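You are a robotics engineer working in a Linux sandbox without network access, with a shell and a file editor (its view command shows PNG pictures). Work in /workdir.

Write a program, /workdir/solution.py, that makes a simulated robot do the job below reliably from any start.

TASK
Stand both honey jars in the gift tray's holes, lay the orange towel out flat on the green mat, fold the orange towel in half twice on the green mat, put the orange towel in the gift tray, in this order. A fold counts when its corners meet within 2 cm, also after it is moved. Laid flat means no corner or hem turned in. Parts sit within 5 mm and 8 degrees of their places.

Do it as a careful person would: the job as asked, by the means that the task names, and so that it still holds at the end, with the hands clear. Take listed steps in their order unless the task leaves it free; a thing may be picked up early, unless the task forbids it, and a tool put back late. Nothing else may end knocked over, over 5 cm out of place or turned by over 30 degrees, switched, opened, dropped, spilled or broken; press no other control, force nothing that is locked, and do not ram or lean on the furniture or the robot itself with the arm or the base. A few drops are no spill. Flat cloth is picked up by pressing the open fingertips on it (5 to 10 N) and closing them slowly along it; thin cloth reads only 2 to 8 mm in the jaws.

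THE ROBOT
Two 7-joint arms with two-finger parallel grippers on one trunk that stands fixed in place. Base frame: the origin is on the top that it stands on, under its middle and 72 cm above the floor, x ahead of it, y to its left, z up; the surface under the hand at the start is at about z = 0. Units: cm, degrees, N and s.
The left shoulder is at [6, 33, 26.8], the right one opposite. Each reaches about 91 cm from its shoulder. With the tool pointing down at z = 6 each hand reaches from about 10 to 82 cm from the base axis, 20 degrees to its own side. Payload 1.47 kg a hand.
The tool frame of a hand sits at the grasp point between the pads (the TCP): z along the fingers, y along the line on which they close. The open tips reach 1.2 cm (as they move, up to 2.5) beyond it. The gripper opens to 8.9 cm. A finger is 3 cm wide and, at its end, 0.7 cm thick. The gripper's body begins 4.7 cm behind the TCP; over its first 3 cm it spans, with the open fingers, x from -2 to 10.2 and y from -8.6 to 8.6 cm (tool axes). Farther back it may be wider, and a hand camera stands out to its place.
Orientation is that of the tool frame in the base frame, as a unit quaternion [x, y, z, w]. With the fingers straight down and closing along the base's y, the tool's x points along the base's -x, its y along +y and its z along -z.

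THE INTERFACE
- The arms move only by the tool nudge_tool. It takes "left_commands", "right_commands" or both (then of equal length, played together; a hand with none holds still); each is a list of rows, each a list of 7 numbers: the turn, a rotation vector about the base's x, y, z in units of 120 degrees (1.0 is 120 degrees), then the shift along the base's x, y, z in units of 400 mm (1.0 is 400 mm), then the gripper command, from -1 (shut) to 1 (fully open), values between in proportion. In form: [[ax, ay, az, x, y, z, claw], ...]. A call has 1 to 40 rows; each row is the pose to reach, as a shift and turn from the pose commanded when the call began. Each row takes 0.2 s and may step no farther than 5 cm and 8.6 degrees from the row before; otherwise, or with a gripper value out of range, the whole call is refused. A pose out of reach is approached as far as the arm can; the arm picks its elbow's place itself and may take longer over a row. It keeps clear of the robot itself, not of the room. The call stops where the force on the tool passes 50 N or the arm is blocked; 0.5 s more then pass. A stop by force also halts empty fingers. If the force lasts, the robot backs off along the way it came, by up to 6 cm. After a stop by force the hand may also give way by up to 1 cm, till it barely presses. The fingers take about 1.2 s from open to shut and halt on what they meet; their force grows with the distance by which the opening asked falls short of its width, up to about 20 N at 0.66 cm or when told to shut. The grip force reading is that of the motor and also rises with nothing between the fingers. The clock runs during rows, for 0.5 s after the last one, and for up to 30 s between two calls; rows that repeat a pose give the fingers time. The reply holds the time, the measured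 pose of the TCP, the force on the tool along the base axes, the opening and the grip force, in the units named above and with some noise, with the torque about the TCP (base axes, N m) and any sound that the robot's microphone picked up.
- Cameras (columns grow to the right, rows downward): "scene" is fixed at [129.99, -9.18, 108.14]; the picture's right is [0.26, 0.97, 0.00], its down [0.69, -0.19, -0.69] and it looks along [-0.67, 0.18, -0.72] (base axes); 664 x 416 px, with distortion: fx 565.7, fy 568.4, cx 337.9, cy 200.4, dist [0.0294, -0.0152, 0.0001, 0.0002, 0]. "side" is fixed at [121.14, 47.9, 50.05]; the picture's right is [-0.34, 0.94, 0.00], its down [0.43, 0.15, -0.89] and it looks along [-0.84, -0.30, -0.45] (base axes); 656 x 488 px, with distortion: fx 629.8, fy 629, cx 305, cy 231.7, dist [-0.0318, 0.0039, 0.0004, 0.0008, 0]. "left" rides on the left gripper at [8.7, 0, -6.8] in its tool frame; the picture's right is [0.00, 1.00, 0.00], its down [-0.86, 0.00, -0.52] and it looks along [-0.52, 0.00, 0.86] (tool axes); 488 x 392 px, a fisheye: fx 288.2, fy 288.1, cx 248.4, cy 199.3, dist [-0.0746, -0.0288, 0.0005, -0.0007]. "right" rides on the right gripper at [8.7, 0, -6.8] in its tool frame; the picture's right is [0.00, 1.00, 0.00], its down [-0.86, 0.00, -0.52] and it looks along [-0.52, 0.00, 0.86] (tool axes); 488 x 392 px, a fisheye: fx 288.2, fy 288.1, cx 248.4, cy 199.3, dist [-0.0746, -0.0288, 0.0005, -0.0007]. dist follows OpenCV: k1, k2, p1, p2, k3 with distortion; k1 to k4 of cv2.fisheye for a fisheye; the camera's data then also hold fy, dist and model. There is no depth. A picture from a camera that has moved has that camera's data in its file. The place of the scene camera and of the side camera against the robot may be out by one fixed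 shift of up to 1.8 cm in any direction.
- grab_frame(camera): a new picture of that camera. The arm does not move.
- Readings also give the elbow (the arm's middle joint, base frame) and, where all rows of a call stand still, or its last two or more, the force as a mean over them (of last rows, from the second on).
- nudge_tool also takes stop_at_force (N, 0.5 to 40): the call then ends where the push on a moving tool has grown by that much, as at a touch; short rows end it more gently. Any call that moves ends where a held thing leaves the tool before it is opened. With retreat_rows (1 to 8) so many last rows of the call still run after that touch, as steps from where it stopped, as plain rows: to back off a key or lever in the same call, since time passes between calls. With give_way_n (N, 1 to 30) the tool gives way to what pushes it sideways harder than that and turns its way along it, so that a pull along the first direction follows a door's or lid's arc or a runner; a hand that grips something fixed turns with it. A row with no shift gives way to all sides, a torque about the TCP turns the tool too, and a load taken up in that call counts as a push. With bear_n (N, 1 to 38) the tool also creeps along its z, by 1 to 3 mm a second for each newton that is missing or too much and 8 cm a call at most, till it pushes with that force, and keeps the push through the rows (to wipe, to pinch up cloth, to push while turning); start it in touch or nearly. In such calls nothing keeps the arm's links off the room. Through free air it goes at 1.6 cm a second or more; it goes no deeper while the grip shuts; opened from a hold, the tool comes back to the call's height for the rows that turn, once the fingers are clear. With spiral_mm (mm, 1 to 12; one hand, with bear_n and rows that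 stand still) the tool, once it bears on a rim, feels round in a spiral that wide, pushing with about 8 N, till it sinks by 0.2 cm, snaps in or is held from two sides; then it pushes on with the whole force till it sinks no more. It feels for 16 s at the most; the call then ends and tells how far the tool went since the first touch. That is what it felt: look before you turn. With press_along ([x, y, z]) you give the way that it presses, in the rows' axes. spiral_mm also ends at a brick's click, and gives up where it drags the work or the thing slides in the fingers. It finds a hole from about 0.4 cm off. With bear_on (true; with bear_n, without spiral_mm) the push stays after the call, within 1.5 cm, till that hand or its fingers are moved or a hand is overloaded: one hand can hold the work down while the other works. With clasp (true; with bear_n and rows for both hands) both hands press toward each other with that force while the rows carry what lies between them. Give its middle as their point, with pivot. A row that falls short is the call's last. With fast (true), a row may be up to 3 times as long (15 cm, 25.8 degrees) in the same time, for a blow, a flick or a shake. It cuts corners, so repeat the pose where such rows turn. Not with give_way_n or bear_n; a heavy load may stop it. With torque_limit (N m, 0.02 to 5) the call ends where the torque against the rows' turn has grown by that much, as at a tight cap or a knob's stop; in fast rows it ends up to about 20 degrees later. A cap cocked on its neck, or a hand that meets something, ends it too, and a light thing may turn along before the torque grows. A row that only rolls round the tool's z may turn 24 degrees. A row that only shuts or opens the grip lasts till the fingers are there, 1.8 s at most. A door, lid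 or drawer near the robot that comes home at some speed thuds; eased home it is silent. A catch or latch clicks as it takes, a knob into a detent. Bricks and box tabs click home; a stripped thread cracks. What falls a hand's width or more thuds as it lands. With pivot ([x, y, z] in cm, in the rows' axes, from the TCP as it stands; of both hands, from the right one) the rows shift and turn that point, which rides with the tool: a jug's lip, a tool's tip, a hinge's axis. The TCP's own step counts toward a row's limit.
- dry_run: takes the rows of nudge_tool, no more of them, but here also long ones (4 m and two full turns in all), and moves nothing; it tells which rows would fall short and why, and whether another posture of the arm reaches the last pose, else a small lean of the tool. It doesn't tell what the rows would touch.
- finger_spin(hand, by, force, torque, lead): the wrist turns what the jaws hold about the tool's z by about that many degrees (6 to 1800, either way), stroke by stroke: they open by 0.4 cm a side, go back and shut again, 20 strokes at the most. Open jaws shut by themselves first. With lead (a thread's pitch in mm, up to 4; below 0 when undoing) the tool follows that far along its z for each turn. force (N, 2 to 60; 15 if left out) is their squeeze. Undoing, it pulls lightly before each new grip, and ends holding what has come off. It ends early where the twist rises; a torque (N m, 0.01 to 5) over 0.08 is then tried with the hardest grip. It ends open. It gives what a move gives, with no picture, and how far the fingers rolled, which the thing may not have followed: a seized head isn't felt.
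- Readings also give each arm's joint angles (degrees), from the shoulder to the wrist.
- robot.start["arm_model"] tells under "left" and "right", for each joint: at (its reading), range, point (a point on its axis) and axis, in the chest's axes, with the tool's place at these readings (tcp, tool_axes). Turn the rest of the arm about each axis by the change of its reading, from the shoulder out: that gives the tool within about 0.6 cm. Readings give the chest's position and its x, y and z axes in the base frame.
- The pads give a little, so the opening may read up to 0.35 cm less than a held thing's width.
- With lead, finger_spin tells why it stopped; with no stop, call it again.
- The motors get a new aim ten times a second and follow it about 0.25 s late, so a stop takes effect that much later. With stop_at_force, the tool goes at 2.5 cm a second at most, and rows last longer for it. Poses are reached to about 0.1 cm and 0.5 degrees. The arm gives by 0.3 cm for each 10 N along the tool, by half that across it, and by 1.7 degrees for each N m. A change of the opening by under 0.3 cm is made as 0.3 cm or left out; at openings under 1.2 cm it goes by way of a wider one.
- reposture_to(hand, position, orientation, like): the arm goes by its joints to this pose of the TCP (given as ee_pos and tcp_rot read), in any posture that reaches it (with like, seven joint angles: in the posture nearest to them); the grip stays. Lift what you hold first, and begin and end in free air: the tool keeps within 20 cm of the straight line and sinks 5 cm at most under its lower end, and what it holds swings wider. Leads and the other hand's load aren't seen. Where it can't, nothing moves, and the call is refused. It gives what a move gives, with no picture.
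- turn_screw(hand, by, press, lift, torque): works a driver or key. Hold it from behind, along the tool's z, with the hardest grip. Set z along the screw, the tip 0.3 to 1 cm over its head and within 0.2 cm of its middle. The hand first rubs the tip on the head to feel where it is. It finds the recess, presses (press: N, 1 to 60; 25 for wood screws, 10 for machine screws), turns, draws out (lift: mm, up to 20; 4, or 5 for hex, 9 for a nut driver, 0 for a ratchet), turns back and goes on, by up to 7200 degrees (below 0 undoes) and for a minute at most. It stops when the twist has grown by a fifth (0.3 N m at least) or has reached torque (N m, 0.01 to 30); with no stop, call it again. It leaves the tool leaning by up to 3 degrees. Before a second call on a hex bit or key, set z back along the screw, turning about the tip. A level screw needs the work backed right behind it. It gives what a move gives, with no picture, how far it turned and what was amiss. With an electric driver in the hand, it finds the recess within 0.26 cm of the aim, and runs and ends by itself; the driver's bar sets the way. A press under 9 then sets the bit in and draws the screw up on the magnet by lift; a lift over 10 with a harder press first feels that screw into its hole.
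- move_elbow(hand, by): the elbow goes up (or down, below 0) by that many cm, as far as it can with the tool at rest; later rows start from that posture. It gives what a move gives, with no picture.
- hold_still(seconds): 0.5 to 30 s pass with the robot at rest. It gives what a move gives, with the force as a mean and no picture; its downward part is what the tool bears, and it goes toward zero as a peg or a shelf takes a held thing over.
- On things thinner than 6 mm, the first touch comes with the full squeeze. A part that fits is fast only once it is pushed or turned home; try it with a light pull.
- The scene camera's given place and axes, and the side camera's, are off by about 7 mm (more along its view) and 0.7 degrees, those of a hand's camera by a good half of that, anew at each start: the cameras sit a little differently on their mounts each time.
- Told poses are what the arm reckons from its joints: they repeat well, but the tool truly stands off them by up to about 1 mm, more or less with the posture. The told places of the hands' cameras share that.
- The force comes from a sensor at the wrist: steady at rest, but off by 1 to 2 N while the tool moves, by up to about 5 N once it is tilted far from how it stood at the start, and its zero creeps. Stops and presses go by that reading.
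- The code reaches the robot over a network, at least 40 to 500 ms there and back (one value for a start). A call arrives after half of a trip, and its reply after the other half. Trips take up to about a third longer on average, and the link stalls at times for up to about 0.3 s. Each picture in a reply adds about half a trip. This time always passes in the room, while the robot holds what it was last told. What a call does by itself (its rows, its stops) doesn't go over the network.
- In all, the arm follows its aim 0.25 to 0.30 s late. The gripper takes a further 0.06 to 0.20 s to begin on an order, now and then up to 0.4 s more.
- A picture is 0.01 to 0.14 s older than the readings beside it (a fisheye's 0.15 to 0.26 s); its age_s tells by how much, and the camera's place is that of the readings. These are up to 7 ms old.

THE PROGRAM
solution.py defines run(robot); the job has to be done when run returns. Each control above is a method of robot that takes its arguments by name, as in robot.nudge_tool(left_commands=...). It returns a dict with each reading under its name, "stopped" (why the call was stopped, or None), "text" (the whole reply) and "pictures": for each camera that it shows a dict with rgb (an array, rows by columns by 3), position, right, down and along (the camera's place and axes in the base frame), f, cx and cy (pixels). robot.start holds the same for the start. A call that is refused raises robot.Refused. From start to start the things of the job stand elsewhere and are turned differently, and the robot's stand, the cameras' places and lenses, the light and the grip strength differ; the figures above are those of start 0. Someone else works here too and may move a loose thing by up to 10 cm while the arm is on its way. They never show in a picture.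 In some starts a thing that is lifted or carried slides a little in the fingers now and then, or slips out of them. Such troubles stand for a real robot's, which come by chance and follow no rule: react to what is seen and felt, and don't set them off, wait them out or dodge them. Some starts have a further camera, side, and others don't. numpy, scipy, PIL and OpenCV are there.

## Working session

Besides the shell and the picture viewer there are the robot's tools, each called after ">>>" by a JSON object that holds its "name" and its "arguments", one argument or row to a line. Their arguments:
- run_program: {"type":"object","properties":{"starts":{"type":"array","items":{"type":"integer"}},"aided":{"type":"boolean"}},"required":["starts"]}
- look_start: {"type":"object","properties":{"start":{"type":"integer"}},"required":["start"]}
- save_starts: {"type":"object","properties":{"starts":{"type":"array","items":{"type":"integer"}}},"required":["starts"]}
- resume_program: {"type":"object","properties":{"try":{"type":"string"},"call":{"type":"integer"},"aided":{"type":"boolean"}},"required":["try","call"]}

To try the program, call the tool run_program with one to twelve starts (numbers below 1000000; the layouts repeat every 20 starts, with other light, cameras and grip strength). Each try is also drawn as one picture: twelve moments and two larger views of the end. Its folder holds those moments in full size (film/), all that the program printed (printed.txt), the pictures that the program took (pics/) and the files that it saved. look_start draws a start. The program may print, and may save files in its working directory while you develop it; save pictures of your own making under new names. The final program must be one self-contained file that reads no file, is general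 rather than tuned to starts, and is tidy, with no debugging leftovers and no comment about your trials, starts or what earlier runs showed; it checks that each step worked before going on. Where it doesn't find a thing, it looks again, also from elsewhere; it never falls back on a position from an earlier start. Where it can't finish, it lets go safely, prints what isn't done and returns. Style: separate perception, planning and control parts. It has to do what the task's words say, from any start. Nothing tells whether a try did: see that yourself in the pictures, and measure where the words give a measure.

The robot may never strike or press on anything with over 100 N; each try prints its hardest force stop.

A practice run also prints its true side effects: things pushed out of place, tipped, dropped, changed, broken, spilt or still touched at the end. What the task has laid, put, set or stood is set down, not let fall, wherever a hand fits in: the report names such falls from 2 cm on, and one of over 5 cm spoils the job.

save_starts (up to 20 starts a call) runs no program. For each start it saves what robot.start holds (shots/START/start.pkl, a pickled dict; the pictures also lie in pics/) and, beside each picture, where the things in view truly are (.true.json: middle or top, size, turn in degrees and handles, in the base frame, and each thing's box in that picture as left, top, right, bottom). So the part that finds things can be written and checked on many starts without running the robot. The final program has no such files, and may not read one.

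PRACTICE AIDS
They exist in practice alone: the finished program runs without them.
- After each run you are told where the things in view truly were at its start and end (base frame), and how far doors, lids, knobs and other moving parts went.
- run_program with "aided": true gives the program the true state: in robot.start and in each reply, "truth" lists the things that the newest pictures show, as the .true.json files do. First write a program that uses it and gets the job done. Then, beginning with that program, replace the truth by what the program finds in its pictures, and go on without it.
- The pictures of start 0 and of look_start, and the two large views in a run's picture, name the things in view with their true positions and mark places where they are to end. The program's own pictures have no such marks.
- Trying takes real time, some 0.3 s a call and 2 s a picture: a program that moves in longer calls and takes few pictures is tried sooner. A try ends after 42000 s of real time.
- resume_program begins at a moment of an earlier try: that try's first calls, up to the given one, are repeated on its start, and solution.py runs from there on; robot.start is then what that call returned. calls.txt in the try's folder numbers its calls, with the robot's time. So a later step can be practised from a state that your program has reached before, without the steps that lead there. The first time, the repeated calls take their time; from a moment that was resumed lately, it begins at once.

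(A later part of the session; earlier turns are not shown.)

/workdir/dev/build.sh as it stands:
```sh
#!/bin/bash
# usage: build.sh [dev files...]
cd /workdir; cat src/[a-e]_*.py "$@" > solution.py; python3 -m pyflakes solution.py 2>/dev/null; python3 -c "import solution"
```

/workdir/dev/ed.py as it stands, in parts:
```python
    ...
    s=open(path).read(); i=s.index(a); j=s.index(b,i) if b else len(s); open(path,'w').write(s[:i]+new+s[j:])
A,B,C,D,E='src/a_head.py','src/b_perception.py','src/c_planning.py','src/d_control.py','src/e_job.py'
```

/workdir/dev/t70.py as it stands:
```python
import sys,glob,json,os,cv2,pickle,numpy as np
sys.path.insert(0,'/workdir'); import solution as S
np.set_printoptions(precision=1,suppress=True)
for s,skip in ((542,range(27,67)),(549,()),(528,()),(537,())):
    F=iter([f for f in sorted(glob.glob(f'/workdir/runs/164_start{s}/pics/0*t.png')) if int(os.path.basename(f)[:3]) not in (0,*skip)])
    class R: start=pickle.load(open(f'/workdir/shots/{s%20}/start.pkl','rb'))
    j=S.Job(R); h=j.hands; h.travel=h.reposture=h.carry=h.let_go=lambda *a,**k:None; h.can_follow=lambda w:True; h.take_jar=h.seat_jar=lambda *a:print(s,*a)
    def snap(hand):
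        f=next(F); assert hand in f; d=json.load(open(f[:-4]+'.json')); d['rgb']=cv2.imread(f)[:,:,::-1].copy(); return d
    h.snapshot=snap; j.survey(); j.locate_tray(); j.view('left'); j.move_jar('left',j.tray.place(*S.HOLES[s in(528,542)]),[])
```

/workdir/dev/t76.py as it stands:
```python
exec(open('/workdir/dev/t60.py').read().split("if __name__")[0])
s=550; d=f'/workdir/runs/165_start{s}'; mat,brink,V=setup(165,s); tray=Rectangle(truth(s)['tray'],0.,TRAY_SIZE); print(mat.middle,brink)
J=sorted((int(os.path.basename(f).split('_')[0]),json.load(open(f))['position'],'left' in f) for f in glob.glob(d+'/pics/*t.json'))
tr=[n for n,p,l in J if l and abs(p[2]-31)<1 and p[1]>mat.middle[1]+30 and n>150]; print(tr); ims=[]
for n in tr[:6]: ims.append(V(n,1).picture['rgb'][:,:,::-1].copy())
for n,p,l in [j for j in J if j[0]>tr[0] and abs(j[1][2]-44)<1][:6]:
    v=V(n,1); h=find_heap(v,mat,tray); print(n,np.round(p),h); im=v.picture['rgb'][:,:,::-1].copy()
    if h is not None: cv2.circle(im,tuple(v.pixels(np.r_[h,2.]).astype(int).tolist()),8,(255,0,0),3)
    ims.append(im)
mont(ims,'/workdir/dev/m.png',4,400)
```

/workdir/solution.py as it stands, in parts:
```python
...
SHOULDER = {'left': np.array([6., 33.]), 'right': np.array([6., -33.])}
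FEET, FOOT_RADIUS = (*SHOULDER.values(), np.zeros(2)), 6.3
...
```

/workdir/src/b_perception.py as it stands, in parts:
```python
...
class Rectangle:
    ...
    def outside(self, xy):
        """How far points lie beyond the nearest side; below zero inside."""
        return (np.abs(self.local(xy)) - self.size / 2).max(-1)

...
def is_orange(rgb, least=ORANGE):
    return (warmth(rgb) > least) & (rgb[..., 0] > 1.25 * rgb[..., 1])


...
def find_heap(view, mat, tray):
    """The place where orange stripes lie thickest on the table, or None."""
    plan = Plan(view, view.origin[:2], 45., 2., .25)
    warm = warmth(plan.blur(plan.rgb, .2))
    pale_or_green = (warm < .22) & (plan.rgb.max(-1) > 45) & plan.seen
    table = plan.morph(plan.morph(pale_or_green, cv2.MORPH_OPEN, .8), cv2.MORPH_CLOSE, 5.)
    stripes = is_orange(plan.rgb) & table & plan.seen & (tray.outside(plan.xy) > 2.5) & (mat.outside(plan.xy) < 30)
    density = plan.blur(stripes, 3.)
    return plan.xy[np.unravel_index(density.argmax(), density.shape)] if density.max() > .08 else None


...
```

```bash
cd /workdir; sed -n 1,330p src/e_job.py
```

```text
# ------------------------------------------------------------------ the job

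class Job:
    def __init__(self, robot):
        self.hands = Hands(robot)
        self.mounts = {hand: np.zeros(6) for hand in HANDS}
        self.gains = {hand: np.ones(3) for hand in HANDS}
        self.mat = self.brink = self.tray = self.hem_phase = None
        self.folded = False

    # Looking

    def view(self, hand):
        return View(balanced(self.hands.snapshot(hand), self.gains[hand]), self.mounts[hand])

    def look(self, hand, goal, **others):
        if self.hands.readings['time'] > PATIENCE:
            raise Setback('it takes too long')
        self.hands.travel({hand: goal, **others})
        return self.view(hand)

    def search(self, what, lookouts, find):
        """Looks from one place after another till find makes the thing out."""
        for xy, height in lookouts:
            hand = nearest_hand(np.array(xy))
            other = other_than(hand)
            found = find(self.look(hand, watching(xy, height), **{other: parked(other)}))
            if found is not None:
                return found
        raise Setback(f'{what} is nowhere to be seen')

    def survey(self):
        """Finds the mat, and by its straight sides and its colour how the hand cameras truly sit and see."""
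        self.hands.reposture('right', pose((35, -30), 30))
        self.hands.reposture('left', pose((38, 22), 32))
        mat = self.search('the mat', [((40, 12), 46), ((40, -20), 46), ((40, 40), 46)], rough_mat)
        over = np.array([max(mat.middle[0], 32.), mat.middle[1]])
        pictures = [('left', self.look('left', watching(over + [0, y], height, yaw, pitch), right=parked('right')).picture)
                    for y, height, yaw, pitch in ((-7, 42, 100, 31), (0, 46, 180, 20), (11, 40, 260, 25))]
        mat = Rectangle.around(np.concatenate([mat_points(View(picture)) for _, picture in pictures]))
        pictures += [('right', self.look('right', watching(over - [0, 8], 42, yaw, 25.), left=parked('left')).picture)
                     for yaw in (200, 265)]
        self.mat, self.mounts = fit_mat(pictures, mat)
        self.brink = find_brink(View(pictures[0][1], self.mounts['left']), self.mat)
        self.gains = {hand: white_balance(View(picture), self.mat) for hand, picture in pictures[1::2]}

    def beside_mat(self, x, y):
        return np.array([max(self.mat.middle[0] + x, 30.), self.mat.middle[1] + y])

    def locate_tray(self):
        lookouts = [(self.beside_mat(x, y), 44) for x, y in ((4, 37), (12, 30), (-4, 42), (4, -37))]
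        self.tray = self.search('the tray', lookouts, find_tray)

    def lids_beside_tray(self, view):
        return [lid for lid in find_lids(view, view.origin[:2], 32.)
                if self.tray.outside(view.on_level(view.pixels(np.r_[lid, JAR_HEIGHT]), HOLE_RIM)) > -1.
                and self.tray.outside(lid) > 1. and clear_of_robot(lid) > 0]

    def loose_jars(self, hand, seated):
        """Where jars stand beside the tray; if there are none, one that has fallen is stood there first."""
        def find(view):
            lids = self.lids_beside_tray(view)
            righted = (self.right_jar(hand, near, 5., seated) for near in ([] if lids else find_stray_jars(view, seated)))
            return lids or next(([jar] for jar in righted if jar is not None), None)

        lookouts = [(self.beside_mat(x, y), 40) for x, y in ((2, 14), (4, 42), (8, -5), (-8, 0), (0, -20), (-12, 55))]
        return self.search('a jar', lookouts, find)

    def silhouette(self, xy, height=46., hand='left', z=.3, **others):
        return towel_on_mat(self.look(hand, watching(xy, height), **others), self.mat, self.brink, z)

    def measure(self, expected, z=.3, leeway=3.):
        """Looks at the towel where it should lie as that rectangle; returns its silhouette and true rectangle."""
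        cloth = self.silhouette(expected.middle, np.clip(max(expected.size) + 6., 29.5, 46.), z=z, right=parked('right'))
        found = cloth.rectangle(expected.size)
        if not found.has_size(expected.size, leeway) or self.mat.outside(found.corners()).max() > 4.5:
            raise Setback('the towel is out of shape')
        return cloth, found

    def look_into_tray(self):
        rough = compartment_of(self.tray)
        view = self.look('left', watching(rough.place(2., 0.), 31.), right=parked('right'))
        return view, find_compartment(view, rough)

    def locate_heap(self):
        lookouts = [(self.beside_mat(x, y), 44) for x, y in ((5, -22), (5, 5), (15, -35), (-5, -40))]
        with suppress(Setback):
            return self.search('the towel', lookouts, lambda view: find_heap(view, self.mat, self.tray))
        self.locate_tray()
        return heap_in_tray(*self.look_into_tray())

    # The jars

    def stand_jars(self):
        self.locate_tray()
        hand = nearest_hand(self.tray.middle)
        holes = sorted(HOLES, key=lambda hole: np.linalg.norm(self.tray.place(*hole) - SHOULDER[hand]))
        if np.linalg.norm(lean_to_reach(hand, self.tray.place(*holes[0]))) < 5:
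            holes.reverse()
        for count, hole in enumerate(holes):
            self.fill_hole(hand, hole, holes[:count])

    def look_closely(self, hand, xy, height, off=0.):
        return self.look(hand, fingertips(hand, xy, height, easy_yaw(hand, xy) + off, FULL_GAP))

    def fill_hole(self, hand, hole, filled):
        for count in range(7):
            place, seated = self.tray.place(*hole), [self.tray.place(*other) for other in filled]
            for off in (-60., 60., 0.) if count else (0.,):
                view = self.look_closely(hand, place, 17., off)
                if any(np.linalg.norm(lid - place) < 1.1 for lid in find_lids(view, place, 5., JAR_HEIGHT + TRAY_FLOOR)):
                    return
            try:
                place = find_hole(view, place)
                if place is None:
                    raise Setback('the hole is not where it was')
                self.move_jar(hand, place, seated)
            except Setback:
                self.free_hands()
                self.locate_tray()
                with suppress(Setback):
                    self.right_jar(hand, self.tray.place(*np.mean(HOLES, axis=0)), 9., seated)
                self.free_hands()
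        raise Setback('a jar does not stand in its hole')

    def choose_jar(self, hand, hole, jars, obstacles):
        """The handiest jar that can be taken: its place, the places of the others, and the poses for taking and putting it."""
        for jar in sorted(jars, key=lambda jar: min(np.linalg.norm(jar - hole), 2 * np.linalg.norm(jar - self.open_spot(hand)))):
            others = [other for other in jars if other is not jar] + obstacles
            for take, put in jar_grips(hand, jar, hole, others)[:12]:
                if self.hands.can_follow({hand: way_round(hand, self.hands.aim[hand], take, 16.)
                                          + way_round(hand, take, put, 16.)}):
                    return jar, others, take, put
        raise Setback('no jar is within reach')

    def move_jar(self, hand, hole, seated):
        jar, others, take, _ = self.choose_jar(hand, hole, self.loose_jars(hand, seated), seated)
        view = self.look(hand, changed(take, z=19., gap=FULL_GAP))
        lids = [lid for lid in find_lids(view, jar, 14.) if all(np.linalg.norm(lid - other) > 2. for other in others)]
        if not lids:
            self.right_jar(hand, jar, 9., others)
        lids = [lid for lid in lids if np.linalg.norm(lid - jar) < 2.]
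        if not lids:
            raise Setback('the jar is not where it was')
        neighbours = [lid for lid in self.lids_beside_tray(view)
                      if all(np.linalg.norm(lid - known) > 4.5 for known in [jar, *others])]
        _, others, take, put = self.choose_jar(hand, hole, lids[:1], others + neighbours)
        self.hands.take_jar(hand, take)
        take, put = changed(take, gap=0.), changed(put, gap=0.)
        way = way_round(hand, take, raised(put, 5.), JAR_GRIP + TRAY_RIM + 2.)
        if any(distance_to_way(way, other) < 8.2 for other in others):
            way = way_round(hand, take, raised(put, 5.), JAR_GRIP + JAR_HEIGHT + 3.)
        self.hands.carry({hand: way})
        try:
            self.hands.seat_jar(hand, put)
        except Setback:
            self.hands.carry({hand: way_round(hand, self.hands.aim[hand], raised(take, 3.), 18.)})
            raise
        self.hands.let_go([hand], JAR_GAP - .3)

    def open_spot(self, hand):
        return SHOULDER[hand] + 46. * unit(self.mat.middle + [13., -15.] - SHOULDER[hand])

    def right_jar(self, hand, near, reach, seated):
        """Stands the jar that has fallen near that place on the mat and returns where; None if there is no jar."""
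        hands, spot = self.hands, self.open_spot(hand)
        obstacles = np.r_[tray_rims(self.tray), jar_walls(seated)]
        for _ in range(6):
            over = SHOULDER[hand] + unit(near - SHOULDER[hand]) * np.clip(np.linalg.norm(near - SHOULDER[hand]), 19., 62.)
            views = [self.look_closely(hand, over, 20., off) for off in (-90., 0., 90.)]
            for jar in find_standing_jars(views, near, reach):
                if all(np.linalg.norm(jar - other) > 3. for other in seated):
                    return jar
            jar = fit_jar(views, near, reach, seated)
            if jar is None:
                return None
            middle, axis = jar
            for take, put in rightings(hand, middle, axis, spot, obstacles):
                if hands.can_follow({hand: way_round(hand, hands.aim[hand], take, 16.)}):
                    hands.take_jar(hand, take)
                    hands.carry({hand: way_round(hand, hands.aim[hand], put, 17. if self.tray.outside(near) < 9. else 8.)})
                    hands.put_back([hand])
                    hands.rest([hand])
                    near, reach = spot, 7.
                    break
            else:
                start, end = freeing(hand, middle, axis, spot, obstacles)
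                hands.rub({hand: [raised(start, .5), end]}, 3.)
                near, reach = end[:2], 7.
        raise Setback('a jar lies on its side')

    # Spreading the towel

    def insist(self, hands, pinch):
        """Calls pinch, with the number of the try, till it doesn't fail."""
        for count in range(2):
            try:
                return pinch(count)
            except Setback:
                self.hands.put_back([hand for hand in hands if self.hands.at(hand)[2] < 8.] or hands)
        return pinch(2)

    def take_tip(self, hand, over, direction, inward=None, layered=False, **others):
        """Pinches the corner that sticks out farthest in that direction, closing along its middle or along inward."""
        def pinch(count):
            tip, middle = self.silhouette(over, 36., hand, **others).tip(direction)
            self.hands.pinch(*tip_pinch(hand, tip, middle if inward is None else inward, count + (not layered)))

        self.insist([hand], pinch)

    def lane(self):
        """The x along which the towel is trailed, well away from the table's edge."""
        return min(self.brink - 19., 36.)

    def trail(self, hand):
        """Trails the towel, held anywhere, over the mat; the left hand takes the corner that comes last."""
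        x, y = self.lane(), self.mat.middle[1]
        side, first, clear = (1, min(y + 22., 28.), 42.) if hand == 'left' else (-1, y - 33., 24.)
        top = pose((x, first), 42.)
        descent = [pose((x, first - side * along), z, lean=(0., -side * lean))
                   for along, z, lean in ((2, 39, 0), (42, 21, 15), (49, 4.5, 25))]
        self.hands.carry({hand: [changed(self.hands.aim[hand], z=clear), top, top, top, *descent]})
        self.hands.let_go([hand], 6.)
        self.take_tip('left', (max(x, 31.), first - 22. * side), heading(90 * side), layered=self.folded, right=parked('right'))

    def take_heap(self, hand, heap):
        """Pinches the towel anywhere."""
        grip, other = fingertips(hand, heap, .3, 180., 7.), other_than(hand)
        self.hands.travel({other: parked(other), hand: raised(grip, 7.)})
        self.hands.lower(hand, grip, 4.)
        self.hands.gather([hand], 2., 5.)

    def take_corner(self):
        """Gets a corner of the towel into the left hand."""
        if not any(map(self.hands.holds, HANDS)):
            heap = self.locate_heap()
            if self.mat.outside(heap) < -6.:
                self.take_tip('left', (max(heap[0], 32.), heap[1]), heading(-55.), layered=self.folded, right=parked('right'))
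            else:
                self.take_heap('left' if heap[1] > self.mat.middle[1] else 'right', heap)
        if self.hands.holds('right'):
            self.trail('right')

    def take_diagonal(self, middle):
        """From one corner in the left hand to opposite corners in both; returns their distance."""
        hands, x = self.hands, self.lane() - 1.
        top, over = fingertips('left', (x, -2.), 53., lean=25. * heading(-50)), (max(x + 1., 31.), 8.)
        for _ in range(4):
            held = hands.aim['left']
            hands.carry({'left': [changed(held, xy=.75 * held[:2] + .25 * top[:2], z=max(held[2], 24.)), top, top, top,
                                  raised(top, -2.), pose((x + 1., 32), 37.), pose((x + 1., 37), 29.)]})
            tail = None
            with suppress(Setback):
                tail = self.silhouette(over, 36., 'right').tip(heading(-90))[0]
            if tail is None or tail[1] > 18.:
                hands.travel({'right': parked('right')})
                self.trail('left')
                continue
            self.take_tip('right', over, heading(-90))
            hands.carry(in_turn(both_hands(middle, 30., 30.)))
            span = hands.stretch(middle, 30., 47.)
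            if span > TOWEL_LENGTH - 4.:
                hands.shake(middle, span, 36.)
                return span
            self.keep_towel_in('right')
            self.trail('right')
        raise Setback('the hands do not get opposite corners')

    def take_long_hem(self):
        """From any heap to both hands holding the ends of a long hem; returns their distance."""
        hands, near = self.hands, min(self.brink - 24., 25.)
        y = self.mat.middle[1] + near - 29.
        start, end = np.array([min(self.brink - 4., 53.), y]), np.array([near, y])
        self.take_corner()
        span = self.take_diagonal(start)
        self.folded = False
        self.lay(start, end, span, 25.)
        hands.carry(in_turn(*[both_hands(end, span - 3., 7.)] * 2))
        hand, side = ('left', 1) if stripe_bearing(self.view('right'), end + [3.5, 14. - span / 2]) > 0 else ('right', -1)
        hands.carry(in_turn(both_hands(end, span, .8)))
        hands.let_go([hand])
        self.take_tip(hand, (min(start[0] - 7., 44.), y + 8. * side), heading(25 * side))
        return self.raise_hem(hand)

    def take_near_hem(self, sheet):
        """From the spread towel to both hands holding the ends of its near hem; returns their distance."""
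        hands, place = self.hands, regripping_place(sheet, self.brink)
        hands.rub({hand: [fingertips(hand, each.place(4., y)) for each in (sheet, place)] for hand, y in zip(HANDS, (16., -16.))})
        for hand, side in zip(HANDS, (1, -1)):
            self.take_tip(hand, (31., place.middle[1] + 12. * side), heading(180. - 30. * side), heading(-48. * side))
            hands.carry({hand: [changed(hands.aim[hand], shift=(0., -2.5 * side, 0.))]})
        return self.raise_hem('left')

    def raise_hem(self, surer):
        """Holds the hem up taut and returns its span. If it is no long hem, only the surer hand keeps its hold."""
        middle = np.array([30., self.mat.middle[1] - 1.])
        self.hands.carry(in_turn(both_hands(middle, 26., 34.)))
        span = self.hands.stretch(middle, 34., 42.)
        if not TOWEL_WIDTH - 1. < span < TOWEL_LENGTH - 1.7:
            self.keep_towel_in(surer)
            raise Setback('the hands do not hold a long hem')
        self.hands.shake(middle, span, 38.)
        return span

    def lay(self, start, end, span, hanging):
        first, *stations = laying_down(start, end, span, hanging)
        self.hands.carry(in_turn(first, first))
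        self.hands.carry(in_turn(*stations), step=2.5)

    def lay_out(self, span):
        """Lays the towel down from its held hem and returns where.

        The hem is let go just beyond the table's edge, where its creases fall open, and then drawn back.
        One hand or the other has the towel all that time.
        """
        hands, place, (start, end) = self.hands, spreading_place(self.mat), laying_lane(self.mat, self.brink)
        self.lay(start, end, span, TOWEL_WIDTH - 1.)
        hands.let_go(['left'])
        cloth = self.silhouette((self.brink - 16., end[1] + 3.), 42.)
        seen = cloth.rectangle(place.size)
        sheet = replace(seen, middle=seen.place((TOWEL_WIDTH - seen.size[0]) / 2, 0.), size=place.size)
        spots = dragging_spots(cloth, sheet, place)
        if abs(seen.size[1] - TOWEL_LENGTH) > 6. or cloth.outline[:, 0].min() > self.brink - 17. or None in spots.values():
            raise Setback('the towel did not open out')

        hands.reach_down({'left': fingertips('left', sheet.place(*spots['left']))})
        hands.pin('left')
        hands.let_go(['right'])
```

```bash
cd /workdir; sed -n 330,590p src/e_job.py
```

```text
        hands.let_go(['right'])
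        hands.reach_down({'right': fingertips('right', sheet.place(*spots['right']))})
        hands.stroke({hand: [fingertips(hand, place.place(*spot))] for hand, spot in spots.items()})
        return place

    def spread(self):
        """Lays the towel flat and returns its rectangle. Turning it over brings on top what is tucked under."""
        sheet = None
        for _ in range(4):
            place = self.lay_out(self.take_near_hem(sheet) if sheet else self.take_long_hem())
            sheet, flat = self.smooth_corners(self.turn_hems_out(place))
            if flat:
                return self.square_up(sheet)
        raise Setback('the towel does not lie flat')

    def measure_sheet(self, sheet):
        return self.measure(replace(sheet, size=TOWEL_SIZE), leeway=(3., 7.))

    def turn_hems_out(self, sheet):
        """Strokes the short hems outward as long as the towel lies too short, and returns its rectangle."""
        for hand, ends in (('left', [2, 3]), ('right', [1, 0])):
            sheet = self.measure_sheet(sheet)[1]
            turned_in = TOWEL_LENGTH - sheet.size[1]
            if turned_in < 2.:
                break
            for corner in sheet.corners()[ends]:
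                if clear_of_robot(corner) > 6.:
                    self.stroke_out(hand, sheet, corner, turned_in + 1.)
        return sheet

    def smooth_corners(self, sheet):
        """Strokes out the corners that are bent or turned in, and returns the towel's rectangle and whether it is flat."""
        for count, tolerance in enumerate((.55, .7, .8, 1.)):
            cloth, sheet = self.measure_sheet(sheet)
            bent = bent_corners(cloth, sheet, self.mat, tolerance)
            if not bent or count == 3 or cloth.flaw(sheet) > 7.:
                break
            for corner in bent:
                hand = HANDS[int(sheet.local(corner)[1] < 0)]
                if count and cloth.missing(corner) < 1.7:
                    self.hands.rub({hand: unbending(hand, sheet, corner, 5.6 - .8 * count)}, 6.)
                else:
                    self.stroke_out(hand, sheet, corner)
        self.hem_phase = sum(cloth.stripe_phase(sheet.place(-sheet.size[0] / 2, y), sheet.axes()[0]) for y in (-8., 0., 8.))
        return sheet, not bent and cloth.flaw(sheet) < 1. and sheet.has_size(TOWEL_SIZE, .9)

    def square_up(self, sheet):
        """Gives the flat towel the skew at which its corners come to lie on one another."""
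        for _ in range(2):
            if abs(BEST_SKEW - sheet.skew) > .55:
                self.hands.rub(in_turn(*squaring(sheet, BEST_SKEW - sheet.skew)))
                sheet = self.measure(sheet)[1]
        return sheet

    def stroke_out(self, hand, sheet, corner, beyond=1.5):
        """One hand holds the long hem down while the other strokes along it and out over the corner."""
        (end, side), other = np.sign(sheet.local(corner)), other_than(hand)

        def on_hem(which, inside, margin=1.4):
            return fingertips(which, corner - np.array([margin * end, inside * side]) @ sheet.axes(), 0., 180. + sheet.turn)

        self.hands.reach_down({hand: on_hem(hand, 9.), other: on_hem(other, 31., 2.1)})
        self.hands.pin(other)
        self.hands.stroke({hand: [on_hem(hand, -beyond)]}, 2.5)
        self.hands.rise([other])

    # Folding

    def reach_exactly(self, grips, cloth, across):
        """Reaches down to the grips, correcting them on the way by how the stripes run between the fingers."""
        hands = self.hands
        hands.reach_down({hand: raised(grip, .7) for hand, grip in grips.items()})
        offsets = {hand: finger_offset(self.view(hand), hands.tips(hand), cloth, across) for hand in grips}
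        hands.touch_down({hand: changed(grip, xy=grip[:2] - np.clip(offsets[hand] + .07, -.4, .4) * across)
                          for hand, grip in grips.items()})

    def lift_middle(self, cloth, sheet, doubled):
        """Pinches all layers at both ends of the sheet's middle line; two come up evenly only from their very middle."""
        hands, (inset, gap, force) = self.hands, (1.6, 5.6, 11.) if doubled else (1.4, 4., 7.)
        grips = both_hands(sheet.middle, sheet.size[0] - 2 * inset, 0., sheet.turn, 180. + sheet.turn, gap=gap)
        if doubled:
            self.reach_exactly(grips, cloth, normal(sheet.axes()[0]))
        else:
            hands.reach_down(grips)
        with suppress(Setback):
            hands.gather(HANDS, 1.3, force)
            hands.rise(HANDS, 3.)
            if all((2.6 if doubled and hand == 'right' else 1.5) * ONE_LAYER < hands.width(hand) < .8 for hand in HANDS):
                return
        hands.put_back(HANDS)
        raise Setback('the towel does not come up evenly')

    def fold(self, sheet, doubled):
        """Folds the sheet in half along its own x and returns the new rectangle, whose crease faces the robot."""
        cloth, sheet = self.measure(sheet, z=.6 if doubled else .3)
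        hands, size = self.hands, np.array([sheet.size[1] / 2, sheet.size[0]])
        self.lift_middle(cloth, sheet, doubled)
        self.folded = True
        crease = np.array([min(self.brink - 4., 56.) - size[0], max(self.mat.corners()[:, 1].min() + size[1] / 2 + 2.5, 0.)])
        hands.carry(in_turn(*combing(sheet, hands.span(), self.brink, crease, 35 if doubled else 20)), step=2.2)
        hands.set_gap(HANDS, 3.)
        hands.move({hand: [changed(hands.aim[hand], shift=(-3., 0., 0.), lean=hands.aim[hand][4:6] - [7., 0.])]
                    for hand in HANDS}, step=1.5)
        hands.rise(HANDS)
        hands.rest(HANDS)
        cloth, folded = self.measure(Rectangle(crease + [size[0] / 2, 0.], 0., size), z=.6)
        if not (folded.has_size(size, 1.8) if doubled else hems_meet(cloth, folded)):
            raise Setback('the corners of the fold do not meet')
        return folded

    def unbend_corners(self, folded):
        """Makes the open corners of the towel, folded once, lie down."""
        self.hands.rub({hand: unbending(hand, folded, corner) for hand, corner in zip(HANDS, folded.corners()[[2, 1]])}, 6.)

    def lay_corner_down(self, packet):
        """Makes the packet's top corner lie on the others. Seen from above it could stand up unnoticed."""
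        for tolerance, depth in ((.95, 4.8), (1.15, 6.4), (1.3, 4.), (1.5, None)):
            packet = self.measure(packet, z=.6)[1]
            view = self.look('left', peering(packet))
            if corner_height(view, towel_on_mat(view, self.mat, self.brink, 0.), packet) < tolerance:
                return
            if depth:
                self.hands.rub({'left': unbending('left', packet, packet.corners()[0], depth)}, 6.)
        raise Setback('a corner of the towel stands up')

    def press_out(self, hand, packet, height):
        for way in pressing_out(hand, packet, height):
            self.hands.rub({hand: way}, 6.5)

    def make_corners_meet(self, look, height, moved=False):
        """Smooths the packet that look shows till its corners meet.

        One that was moved is smoothed sooner, for its hidden layers, and may be shortened by a curl of its closed end.
        """
        leeway = np.array([3.2 if moved else 1., 1.])
        for count, tolerance in enumerate((1.05 if moved else 1.35, 1.45, 1.55, 1.65, 1.7)):
            cloth, packet = look()
            if parting(cloth, packet, self.hem_phase) < tolerance and packet.has_size(PACKET_SIZE, leeway):
                return packet
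            if count == 4 or not packet.has_size(PACKET_SIZE, leeway + .8):
                raise Setback('the corners of the folds do not meet')
            self.press_out('left', packet, height)

    def fold_twice(self, sheet):
        """Returns the packet's rectangle; its spine is on its own plus y side and its corners are at its minus x end."""
        folded = self.fold(sheet, doubled=False)
        self.unbend_corners(folded)
        packet = self.fold(folded, doubled=True).crosswise()
        self.press_out('right', packet, .5)
        turned = Rectangle(np.array([np.clip(self.mat.middle[0] + 5., 30., 39.), self.mat.middle[1] - 7.]), 0., PACKET_SIZE)
        self.hands.rub({'left': [fingertips('left', place.middle, .3, place.turn + 90., 7.8) for place in (packet, turned)]})
        self.lay_corner_down(turned)
        return self.make_corners_meet(lambda: self.measure(turned, z=.6), .5)

    # Packing

    def take_spine(self, packet):
        """The right hand holds the packet's spine up, so that the left can clamp all layers flat at its middle."""
        hands, (pleat, held_up) = self.hands, raising_spine(packet)
        hands.pinch({'right': pleat}, 6., 1.8)
        hands.carry({'right': [held_up]}, step=2.)
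        way = clamping_spine(packet, hands.tips('right'))
        hands.travel({'left': changed(way[0], shift=(0., 9., 8.))})
        hands.move({'left': way}, step=2.5)
        hands.carry({'left': [changed(way[-1], gap=gap) for gap in (3., 1.5, 0., 0.)]})
        along, outward = packet.axes()
        hands.move({'right': [changed(held_up, shift=(*2. * along, -1.))]})
        hands.set_gap(['right'], 4.)
        hands.move({'right': [changed(hands.aim['right'], shift=(*(x * along + y * outward), z))
                              for x, y, z in ((2., -4., 5.), (2., -20., 12.))]})

    def pack(self, packet):
        """Draws the packet into the tray by its spine."""
        self.locate_tray()
        _, compartment = empty = self.look_into_tray()
        self.take_spine(self.measure(packet, z=.6)[1])
        self.hands.carry({'left': over_the_rim(self.hands.tips('left')[:2], compartment)}, step=2.)
        self.hands.let_go(['left'], 3.)
        self.make_corners_meet(lambda: self.packet_in_tray(empty), TRAY_FLOOR + .5, moved=True)

    def packet_in_tray(self, empty):
        """The packed towel's silhouette and rectangle, apart from its closed corner, which may stand up a little."""
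        cloth = towel_in_tray(*self.look_into_tray(), empty)
        cloth.disregard(cloth.rectangle(PACKET_SIZE).corners()[2], 9.)
        return cloth, cloth.rectangle(PACKET_SIZE)

    # After a setback

    def bring_down(self, holding):
        """Takes the held towel over the mat and lowers it till it lies there."""
        hands = self.hands
        shift = [self.lane() - 3., self.mat.middle[1] - 8.] - np.mean([hands.tips(hand)[:2] for hand in holding], axis=0)
        clear = 16. if len(holding) == 2 else 36.
        hands.follow({hand: [raised(hands.aim[hand], max(16. - hands.at(hand)[2], 0.))]
                      + [fingertips(hand, hands.tips(hand)[:2] + shift, z, hands.aim[hand][3])
                         for z in (max(hands.tips(hand)[2], clear), 6.)] for hand in holding}, step=3.)

    def keep_towel_in(self, hand):
        """Leaves the towel in that hand, or else in the other, and takes the free hand out of the way."""
        hands = self.hands
        if all(map(hands.holds, HANDS)):
            self.bring_down(HANDS)
        free = [other_than(hand)] if hands.holds(hand) else [each for each in HANDS if not hands.holds(each)]
        hands.let_go(free, 6.)
        hands.rest(free)

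    def free_hands(self):
        """Sets down whatever the hands hold and takes them aside."""
        hands = self.hands
        hands.call('hold_still', seconds=1.)
        holding = [hand for hand in HANDS if hands.holds(hand)]
        if holding and max(map(hands.width, holding)) < 3.:
            if len(holding) == 1:
                self.keep_towel_in(*holding)
            self.bring_down(holding)
        if holding:
            hands.put_back(holding)
        for hand in HANDS:
            if hands.at(hand)[2] < 16.:
                hands.let_go([hand], max(hands.width(hand), JAR_GAP))
        hands.rest(HANDS)

    def recover(self, keep_hold):
        """Gets ready to spread the towel anew; a corner that is still held saves looking for one."""
        with suppress(Setback):
            return self.keep_towel_in('left') if keep_hold else self.free_hands()
        self.free_hands()

    def fold_and_pack(self):
        """Goes through all steps of the towel, and from the beginning again where one does not come out well."""
        for attempt in range(ATTEMPTS):
            began = self.hands.readings['time']
            try:
                return self.pack(self.fold_twice(self.spread()))
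            except Setback as setback:
                now = self.hands.readings['time']
                if attempt == ATTEMPTS - 1 or now > PATIENCE:
                    raise
                print(f'Starting the towel anew, because {setback}')
                self.recover(keep_hold=now - began > 30.)


def run(robot):
    job = Job(robot)
    steps = [(job.survey, 'find the mat'), (job.stand_jars, 'stand both jars in the holes'),
             (job.fold_and_pack, 'lay the towel flat, fold it twice and put it in the tray')]
    try:
        while steps:
            steps[0][0]()
            steps.pop(0)
    except Setback as setback:
        print(f'Not done, because {setback}:', '; '.join(name for _, name in steps))
    with suppress(Setback):
        job.free_hands()
```

```bash
cd /workdir; python3 - <<'E'
p='src/b_perception.py'; s=open(p).read()
s=s.replace("""    stripes = is_orange(plan.rgb) & table & plan.seen & (tray.outside(plan.xy) > 2.5) & (mat.outside(plan.xy) < 30)
""","""    table &= plan.xy[..., 0] > SHOULDER['left'][0] + FOOT_RADIUS
    stripes = is_orange(plan.rgb) & table & plan.seen & (tray.outside(plan.xy) > 2.5) & (mat.outside(plan.xy) < 30)
""")
open(p,'w').write(s)
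E
dev/build.sh; python3 dev/t76.py; cp solution.py /tmp/final_e.py; cat dev/trace.py; cat dev/y5.py; ls runs | tail -30; df -h /workdir | tail -1; nproc; free -g
```

```text
[34.97 10.53] 59.917802801517475
[278, 301, 311, 322, 332, 343, 793, 988, 1010]
350 [ 40. -12.  44.] None
362 [ 40. -12.  44.] None
364 [40. 16. 44.] None
366 [ 50. -25.  44.] None
368 [ 30. -30.  44.] None
381 [ 40. -12.  44.] None


# ---- development tracing
import functools, os, time, traceback
LOG=open('log.txt','w'); DEPTH=[0]; CUR={}
np.set_printoptions(precision=1,suppress=True,linewidth=250)
def log(*a): print('%6.1f'%CUR['A'].readings['time'],' '*DEPTH[0],*a,file=LOG,flush=True)
def things():
    T=CUR['A'].readings.get('truth') or []
    return T['things'] if isinstance(T,dict) else T
def tw():
    t=[t for t in things() if 'towel' in t['name']]
    return t[0] if t else None
def tws():
    t=tw()
    if not t: return ''
    c=np.array(t['own_corners']); d=lambda i,j:round(float(np.linalg.norm(c[i]-c[j])),1)
    return 'C%s o%.2f top%.1f d%s'.replace('d%s','d%s m'+str(t['centre'][:2]).replace(' ',''))%(str(c.tolist()).replace(' ',''),t['lies_open'],t['top_z'],str([d(0,1),d(1,2),d(2,3),d(3,0),d(0,2),d(1,3)]).replace(' ',''))
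def hs():
    L=CUR['A'].readings
    return ' '.join('%s%s w%.2f'%(h[0],str(np.round(L[h+'_ee_pos'],1).tolist()).replace(' ',''),L[h+'_grip_width']) for h in HANDS)
def fmt(r):
    if isinstance(r,Rectangle): return 'R(%s %.1f %s %.1f)'%(r.middle,r.turn,r.size,r.skew)
    if isinstance(r,(float,np.floating)): return '%.2f'%r
    if isinstance(r,(tuple,list)): return ' '.join(fmt(x) for x in r)
    if isinstance(r,np.ndarray): return str(r)
    return '' if r is None or not isinstance(r,(str,int,bool,np.bool_)) else str(r)
def trace(cls,name,state=True):
    f=getattr(cls,name)
    @functools.wraps(f)
    def g(*a,**k):
        DEPTH[0]+=1
        try: r=f(*a,**k)
        except Setback as e:
            DEPTH[0]-=1
            if not getattr(e,'told',0): log('!!',name,str(e)[:200],hs(),tws()); e.told=1
            raise
        DEPTH[0]-=1
        log(name,fmt(r),*((hs(),tws()) if state else ()))
        return r
    setattr(cls,name,g)
_init=Arms.__init__
def init(s,robot): CUR['A']=s; CUR['n']=0; _init(s,robot)
Arms.__init__=init
_follow=Arms.follow
def follow(s,ways,*a,**k):
    r=_follow(s,ways,*a,**k)
    if r and 'stop_at_force' not in k: log('   stop:',r[:110],hs(),'goal',*[w[-1] for w in ways.values()],*[np.round(s.readings[h+'_joint angles']).astype(int) for h in ways])
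    return r
Arms.follow=follow
for n in ('gather','stretch','let_go','stroke','take_jar','seat_jar'): trace(Hands,n)
for n in ('rectangle','flaw','sides','shortfall'): trace(Silhouette,n,False)
trace(Silhouette,'tip')
for n in ('survey','locate_tray','locate_heap','loose_jars','fill_hole','move_jar','take_long_hem','trail','stroke_out','right_jar'): trace(Job,n,False)
for n in ('spread','take_near_hem','smooth_corners','lift_middle','fold','pack','take_spine','fold_twice','press_out','unbend_corners','lay_corner_down','square_up','keep_towel_in','free_hands'): trace(Job,n)
import json
DATA=open('data.jsonl','w')
def rec(tag,**k):
    t=tw(); A=CUR['A']
    d=dict(tag=tag,t=A.readings['time'],cycle=CUR.get('cycle'),C=t and t['own_corners'],open=t and t['lies_open'],top=t and t['top_z'],
           tips={h:np.round(A.tips(h),2).tolist() for h in HANDS},w={h:A.width(h) for h in HANDS},**k)
    print(json.dumps(d,default=lambda o:[*np.round(o.middle,2),round(o.turn,2),*np.round(o.size,2),round(o.skew,2)] if isinstance(o,Rectangle) else np.round(o,3).tolist()),file=DATA,flush=True)
def after(cls,name,fn):
    f=getattr(cls,name)
    def g(*a,**k):
        r=f(*a,**k); fn(r,*a,**k); return r
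    setattr(cls,name,g)
after(Hands,'gather',lambda r,*a,**k: rec('gather'))
after(Hands,'carry',lambda r,*a,**k: rec('carry'))
after(Silhouette,'rectangle',lambda r,s,size: rec('rect',R=r,flaw=Silhouette.flaw.__wrapped__(s,r),size=size,miss=[s.missing(c) for c in r.corners()],pic=CUR.get('pic')))
for n in ('spread','fold','pack'): after(Job,n,lambda r,*a,n=n,**k: rec(n,R=r))
_sb=stripe_bearing
def stripe_bearing(*a): r=_sb(*a); log('stripes','%.0f'%r); return r
after(Job,'survey',lambda r,J: log('brink',J.brink-J.mat.middle[0]))
def jars(): return [t for t in things() if 'jar' in t['name']]
S=int(os.getcwd().split('start')[-1]) if 'start' in os.getcwd() else 0
after(Silhouette,'sides',lambda r,s,sheet,end: rec('sides',sides=r,R=sheet,end=end,pic=CUR.get('pic')))
after(Job,'lift_middle',lambda r,*a: rec('lift',ok=bool(r)))
import pickle
KEEP='/workdir/keep/'+os.path.basename(os.getcwd())
_jinit=Job.__init__
def jinit(s,r): CUR['J']=s; os.makedirs(KEEP,exist_ok=True); _jinit(s,r)
Job.__init__=jinit
def keep(r,H,hand):
    J=CUR.get('J')
    if not J or J.mat is None: return
    CUR['pt']=max(round(H.readings['time'],1),CUR.get('pt',0)+.1); CUR['pic']=n='%s/%06.1f'%(KEEP,CUR['pt']); cv2.imwrite(n+'.jpg',r['rgb'][:,:,::-1],[1,97,cv2.IMWRITE_JPEG_SAMPLING_FACTOR,cv2.IMWRITE_JPEG_SAMPLING_FACTOR_444])
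    pickle.dump(dict(cam={k:v for k,v in r.items() if k!='rgb'},hand=hand,mounts=J.mounts,mat=vars(J.mat),tray=J.tray and vars(J.tray),brink=J.brink,aim=H.aim,call=CUR['n'],truth=things()),open(n+'.pkl','wb'))
after(Hands,'snapshot',keep)
after(Arms,'call',lambda *a,**k: CUR.update(n=CUR['n']+1))
_run=run
def run(robot):
    try: _run(robot)
    except Exception: traceback.print_exc(file=LOG); LOG.flush(); raise
    log('END',hs(),tws(),'cpu',round(time.process_time()))

_rep=Arms.reposture
def rep(s,h,g): log('reposture',h,np.round(s.readings[h+'_joint angles']).astype(int)); _rep(s,h,g)
Arms.reposture=rep
_fj=fit_jar
def fit_jar(v,*a):
    r=_fj(v,*a)
    if len(v)>1: log('lying',fmt(r),[(t['centre'],t['tilt']) for t in jars() if np.linalg.norm(a[0]-t['centre'][:2])<12])
    return r

_ch=corner_height
def corner_height(*a): r=_ch(*a); log('height','%.2f'%r,tws()); return r
_ub=unbending
def unbending(*a): log('unbending',a[2],*a[3:]); return _ub(*a)
_fo=finger_offset
def finger_offset(v,t,*a): r=_fo(v,t,*a); log('offset %.2f tips %.2f %.2f %.2f'%(r,*t)); return r
after(Job,'reach_exactly',lambda r,J,G,c,a: log('exact',*['%.2f'%((J.hands.tips(h)[:2]-G[h][:2])@a) for h in HANDS],'aim',*['%.2f'%((J.hands.aim[h][:2]-G[h][:2])@a) for h in HANDS],tws()))

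# ---- resume harness: each queue entry is a python snippet
def say(*a): log('>',*a)
def restore(name):
    import glob
    d=pickle.load(open(sorted(glob.glob(f'/workdir/keep/{name}/*.pkl'))[-1],'rb'))
    J.mounts,J.mat,J.tray,J.brink=d['mounts'],Rectangle(**d['mat']),Rectangle(**d['tray']),d['brink']
def _run(robot):
    Q=json.load(open('/workdir/dev/queue.json')); P=Q.pop(0); json.dump(Q,open('/workdir/dev/queue.json','w'))
    J=globals()['J']=Job(robot); H=globals()['H']=J.hands; H.call('hold_still',seconds=.5)
    try: exec(P,globals())
    except Setback as e: say('!!',e)
def TC(): return np.array(tw()['own_corners'])
def show(tag):
    C=TC(); say(tag,'spread %.1f'%max(np.linalg.norm(a-b) for a in C for b in C),'at',C[3,:2],str(np.round(C-[*C[3,:2],0],1).tolist()).replace(' ',''),'w %.2f %.2f'%(H.width('left'),H.width('right')))

def hems(): C=TC(); return np.array([abs(C[0,1]-C[1,1]),abs(C[2,1]-C[3,1])])
def base():
    global B0; C=TC(); B0=np.array([np.median(C[:,0]),C[:,1].mean()]); say('corners',str(C.tolist()))
def trial(y,gap=5.,force=11.,rows=7,inset=1.4,pitch=0.,drag=(0.,0.),pre=(),twist=0.,name=''):
    at=B0+[-inset,y]; p=fingertips('right',at,0.,180.,gap,lean=(pitch,0.)); before=hems(); c0=TC()[:,0]
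    H.reach_down({'right':p}); a=H.aim['right']; k=dict(bear_n=force,press_along=[0,0,-1])
    way=[changed(a,gap=g) for g in pre]
    if twist: way+=[a,a]+[changed(a,yaw=180+twist*s) for s in (1,-1,0)]
    d=np.r_[drag,0.]
    if any(drag): way+=[a,a,a,changed(a,shift=.2*d)]
    way+=[changed(a,gap=g,shift=(.2+.8*f)*d) for g,f in zip(np.linspace(gap,1.8,rows),np.linspace(0,1,rows))]
    H.follow({'right':way},**k); mid=hems(); top=tw()['top_z']; dx=TC()[:,0]-c0
    a=H.aim['right']; H.follow({'right':[changed(a,gap=g,shift=-f*d) for g,f in zip(np.linspace(1.8,gap+.3,5),np.linspace(0,1,5))]},bear_n=6.,press_along=[0,0,-1])
    H.rise(['right'],3.); say(name,'y',y,'shrink',before-mid,'dx',dx,'left',before-hems())
161_start536
161_start537
161_start538
161_start539
162_start532
163_start532
164_start528
164_start537
164_start540
164_start541
164_start542
164_start543
164_start544
164_start545
164_start546
164_start547
164_start548
164_start549
165_start542
165_start549
165_start550
165_start551
165_start552
165_start553
165_start554
165_start555
165_start556
165_start557
165_start558
165_start559
/dev/vda        252G  8.6G   73G  11% /
2
               total        used        free      shared  buff/cache   available
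Mem:               3           0           3           0           0           3
Swap:              0           0           0
```

```bash
cd /workdir; printf 'def run(robot):\n    print(robot.start["time"])\n' > solution.py
```

```text
(no output)
```

>>> {"name": "resume_program", "arguments": {
  "try": "165_start550",
  "call": 1
}}

```text
start 550: the program ran to its end; ended at 4 s after 0 calls; force stops 0; side effects: none; picture: runs/166_start550/film.png
truly, at the start (base frame, cm): little honey jar middle [35.6, 19.3, 3.8], turned 72.0 degrees; little honey jar middle [34.8, 32.1, 3.8], turned 77.0 degrees; orange towel middle [44.5, -22.0, 2.1], its own corners [[33.7, -31.2, 0.6], [35.2, -22.8, 0.1], [56.4, -16.7, 0.7], [40.2, -26.2, 5.6]], 20% lying open; green mat top [35.0, 10.5, 0.0], turned 90.0 degrees; gift tray top [42.5, 48.0, 0.5], turned 90.0 degrees; gift tray middle [39.0, 48.0, 1.8], turned 90.0 degrees
truly, at the end (base frame, cm): little honey jar middle [35.6, 19.3, 3.8], turned 72.0 degrees; little honey jar middle [34.8, 32.1, 3.8], turned 77.0 degrees; orange towel middle [44.5, -22.0, 2.1], its own corners [[33.7, -31.2, 0.6], [35.2, -22.8, 0.1], [56.4, -16.7, 0.7], [40.2, -26.2, 5.6]], 20% lying open; green mat top [35.0, 10.5, 0.0], turned 90.0 degrees; gift tray top [42.5, 48.0, 0.5], turned 90.0 degrees; gift tray middle [39.0, 48.0, 1.8], turned 90.0 degrees
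3.4
```

```bash
cd /workdir; dev/build.sh
```

```text
(no output)
```

```bash
cd /workdir; sed 's/abs(j\[1\]\[2\]-44)<1\]\[:6\]/abs(j[1][2]-44)<1]/; s/^mont(ims.*//' dev/t76.py > dev/t77.py; timeout 150 python3 dev/t77.py | awk '{print}' | grep -v None; echo "--- None count:"; timeout 150 python3 dev/t77.py | grep -c None; echo "--- t62"; cat dev/t62.py | head -20; timeout 200 python3 dev/t62.py | tail -30
```

```text
[34.97 10.53] 59.917802801517475
[278, 301, 311, 322, 332, 343, 793, 988, 1010]
986 [39. 48. 44.] [36.62  9.9 ]
--- None count:
60
--- t62
exec(open('/workdir/dev/t60.py').read().split("if __name__")[0])
T=truth(537); a=np.array([17,28.2])
for h,o in (HOLES,HOLES[::-1]): print(len(jar_grips('left',a,T['tray']+h,[T['tray']+o])))
from multiprocessing import Pool
def one(d):
    s=int(d.split('start')[1]); T=truth(s)
    F=[f for f in sorted(glob.glob(d+'/pics/0*.png')) if ('left' in f or 'right' in f) and not os.path.basename(f).startswith('000')]
    mat=Rectangle(T['mat'],0.,np.array(MAT_SIZE)); G={'left':white_balance(View(load(F[2])),mat),'right':white_balance(View(load(F[4])),mat)}
    V=lambda f:View(balanced(load(f),G['left' if 'left' in f else 'right']))
    tray=find_tray(V(F[6])); v=V(F[8]); out=[s,G['left'],G['right'],tray is not None,len(find_lids(v,v.origin[:2],32.)),len(find_lids(View(load(F[8])),v.origin[:2],32.))]
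    diff=[]
    for f in F[7:26]:
        v=V(f)
        if 'right' in f:
            out+=['heap',find_heap(v,mat,tray),find_heap(View(load(f)),mat,tray)]; break
        if v.origin[2]<30:
            n=[len(find_lids(w,v.origin[:2],15.9,7.85)) for w in (v,View(load(f)))]
            if n[0]!=n[1]: diff.append((os.path.basename(f)[:3],*n))
    return out+diff
with Pool(2) as P:
8
104
528 [0.92 1.   1.  ] [1. 1. 1.] True 2 2 ('033', 2, 1)
529 [0.95 1.   1.  ] [1. 1. 1.] True 2 2 ('024', 1, 0) ('065', 1, 0)
530 [1. 1. 1.] [1. 1. 1.] True 2 2
531 [1. 1. 1.] [1. 1. 1.] True 2 2 heap [ 48.47 -12.54] [ 48.47 -12.54]
532 [1. 1. 1.] [1. 1. 1.] True 2 2
533 [1. 1. 1.] [1. 1. 1.] True 2 2 heap [ 47.95 -17.27] [ 47.95 -17.27]
534 [1. 1. 1.] [1. 1. 1.] True 2 2 heap [ 47.99 -11.69] [ 47.99 -11.69]
535 [1. 1. 1.] [1. 1. 1.] True 3 3
536 [1. 1. 1.] [1. 1. 1.] True 2 2 heap [ 33.23 -11.38] [ 33.23 -11.38]
537 [0.95 1.   1.  ] [0.96 1.   1.  ] True 2 2
538 [1. 1. 1.] [0.99 1.   1.  ] True 2 2
539 [1. 1. 1.] [1. 1. 1.] True 3 3
500 [1. 1. 1.] [1. 1. 1.] True 2 2 heap [ 52.59 -17.12] [ 52.59 -17.12]
501 [1. 1. 1.] [1. 1. 1.] True 3 3 heap [ 48.  -17.1] [ 48.  -17.1]
502 [1. 1. 1.] [1. 1. 1.] True 2 2 heap [ 52.79 -22.5 ] [ 52.79 -22.5 ]
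503 [1. 1. 1.] [1. 1. 1.] True 2 2 heap [ 52.64 -22.34] [ 52.64 -22.34]
505 [0.98 1.   1.  ] [1. 1. 1.] True 2 2 heap [ 50.11 -25.35] [ 50.11 -25.35] ('063', 1, 0)
507 [1. 1. 1.] [1. 1. 1.] True 2 2 heap [ 33.22 -11.8 ] [ 33.22 -11.8 ]
509 [1. 1. 1.] [1. 1. 1.] True 2 2
511 [1. 1. 1.] [1. 1. 1.] True 2 2 heap [ 47.51 -11.87] [ 47.51 -11.87]
513 [1. 1. 1.] [1. 1. 1.] True 3 3 heap [ 48.16 -17.16] [ 48.16 -17.16]
514 [1. 1. 1.] [1. 1. 1.] True 2 2
516 [1. 1. 1.] [1. 1. 1.] True 2 2 heap [ 32.46 -11.79] [ 32.46 -11.79]
518 [1. 1. 1.] [1. 1. 1.] True 3 3 heap [ 48.26 -17.61] [ 48.26 -17.61]
```

```bash
cd /workdir; timeout 120 python3 dev/t70.py | tail -12; echo ---; diff /tmp/final_d.py solution.py; cmp solution.py /tmp/final_e.py && echo same; grep -n "PATIENCE =\|open(\|truth\|pickle\|print(" solution.py; python3 -m pyflakes solution.py; python3 -c "import solution; print(solution.run)"; for s in 550 551 552 553 554 555 556 557 558 559; do echo "$s: $(grep -c anew runs/165_start$s/printed.txt) restarts; $(grep 'Not done' runs/165_start$s/printed.txt | cut -c1-90)"; done
```

```text
542 left [ 40.9  26.6   6.3 109.6  -0.    0.    7. ]
542 left [ 29.7  49.8   6.8 215.3  -0.   -0.    0. ]
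549 left [ 35.3  31.7   6.3 207.5 -10.6  -5.5   7. ]
549 left [ 19.9  46.    6.8 223.   -8.8  -8.2   0. ]
528 left [ 35.7  29.5   6.3 128.2  -0.    0.    7. ]
528 left [ 24.7  54.9   6.8 229.6  -0.   -0.    0. ]
537 left [ 24.9  31.4   6.3 175.2 -25.9   2.2   7. ]
537 left [ 10.   45.9   6.8 252.8  -7.7 -24.8   0. ]
---
426a427
>     table &= plan.xy[..., 0] > SHOULDER['left'][0] + FOOT_RADIUS
same
33:ATTEMPTS, PATIENCE = 30, 7000.
1728:                print(f'Starting the towel anew, because {setback}')
1741:        print(f'Not done, because {setback}:', '; '.join(name for _, name in steps))
<function run at 0x7f9e5ef9d440>
550: 25 restarts; Not done, because it takes too long: lay the towel flat, fold it twice and put it in the t
551: 0 restarts; 
552: 6 restarts; Not done, because it takes too long: lay the towel flat, fold it twice and put it in the t
553: 0 restarts; 
554: 5 restarts; Not done, because it takes too long: lay the towel flat, fold it twice and put it in the t
555: 0 restarts; 
556: 5 restarts; 
557: 1 restarts; 
558: 0 restarts; 
559: 3 restarts; Not done, because it takes too long: lay the towel flat, fold it twice and put it in the t
python3.13: No module named pyflakes
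```

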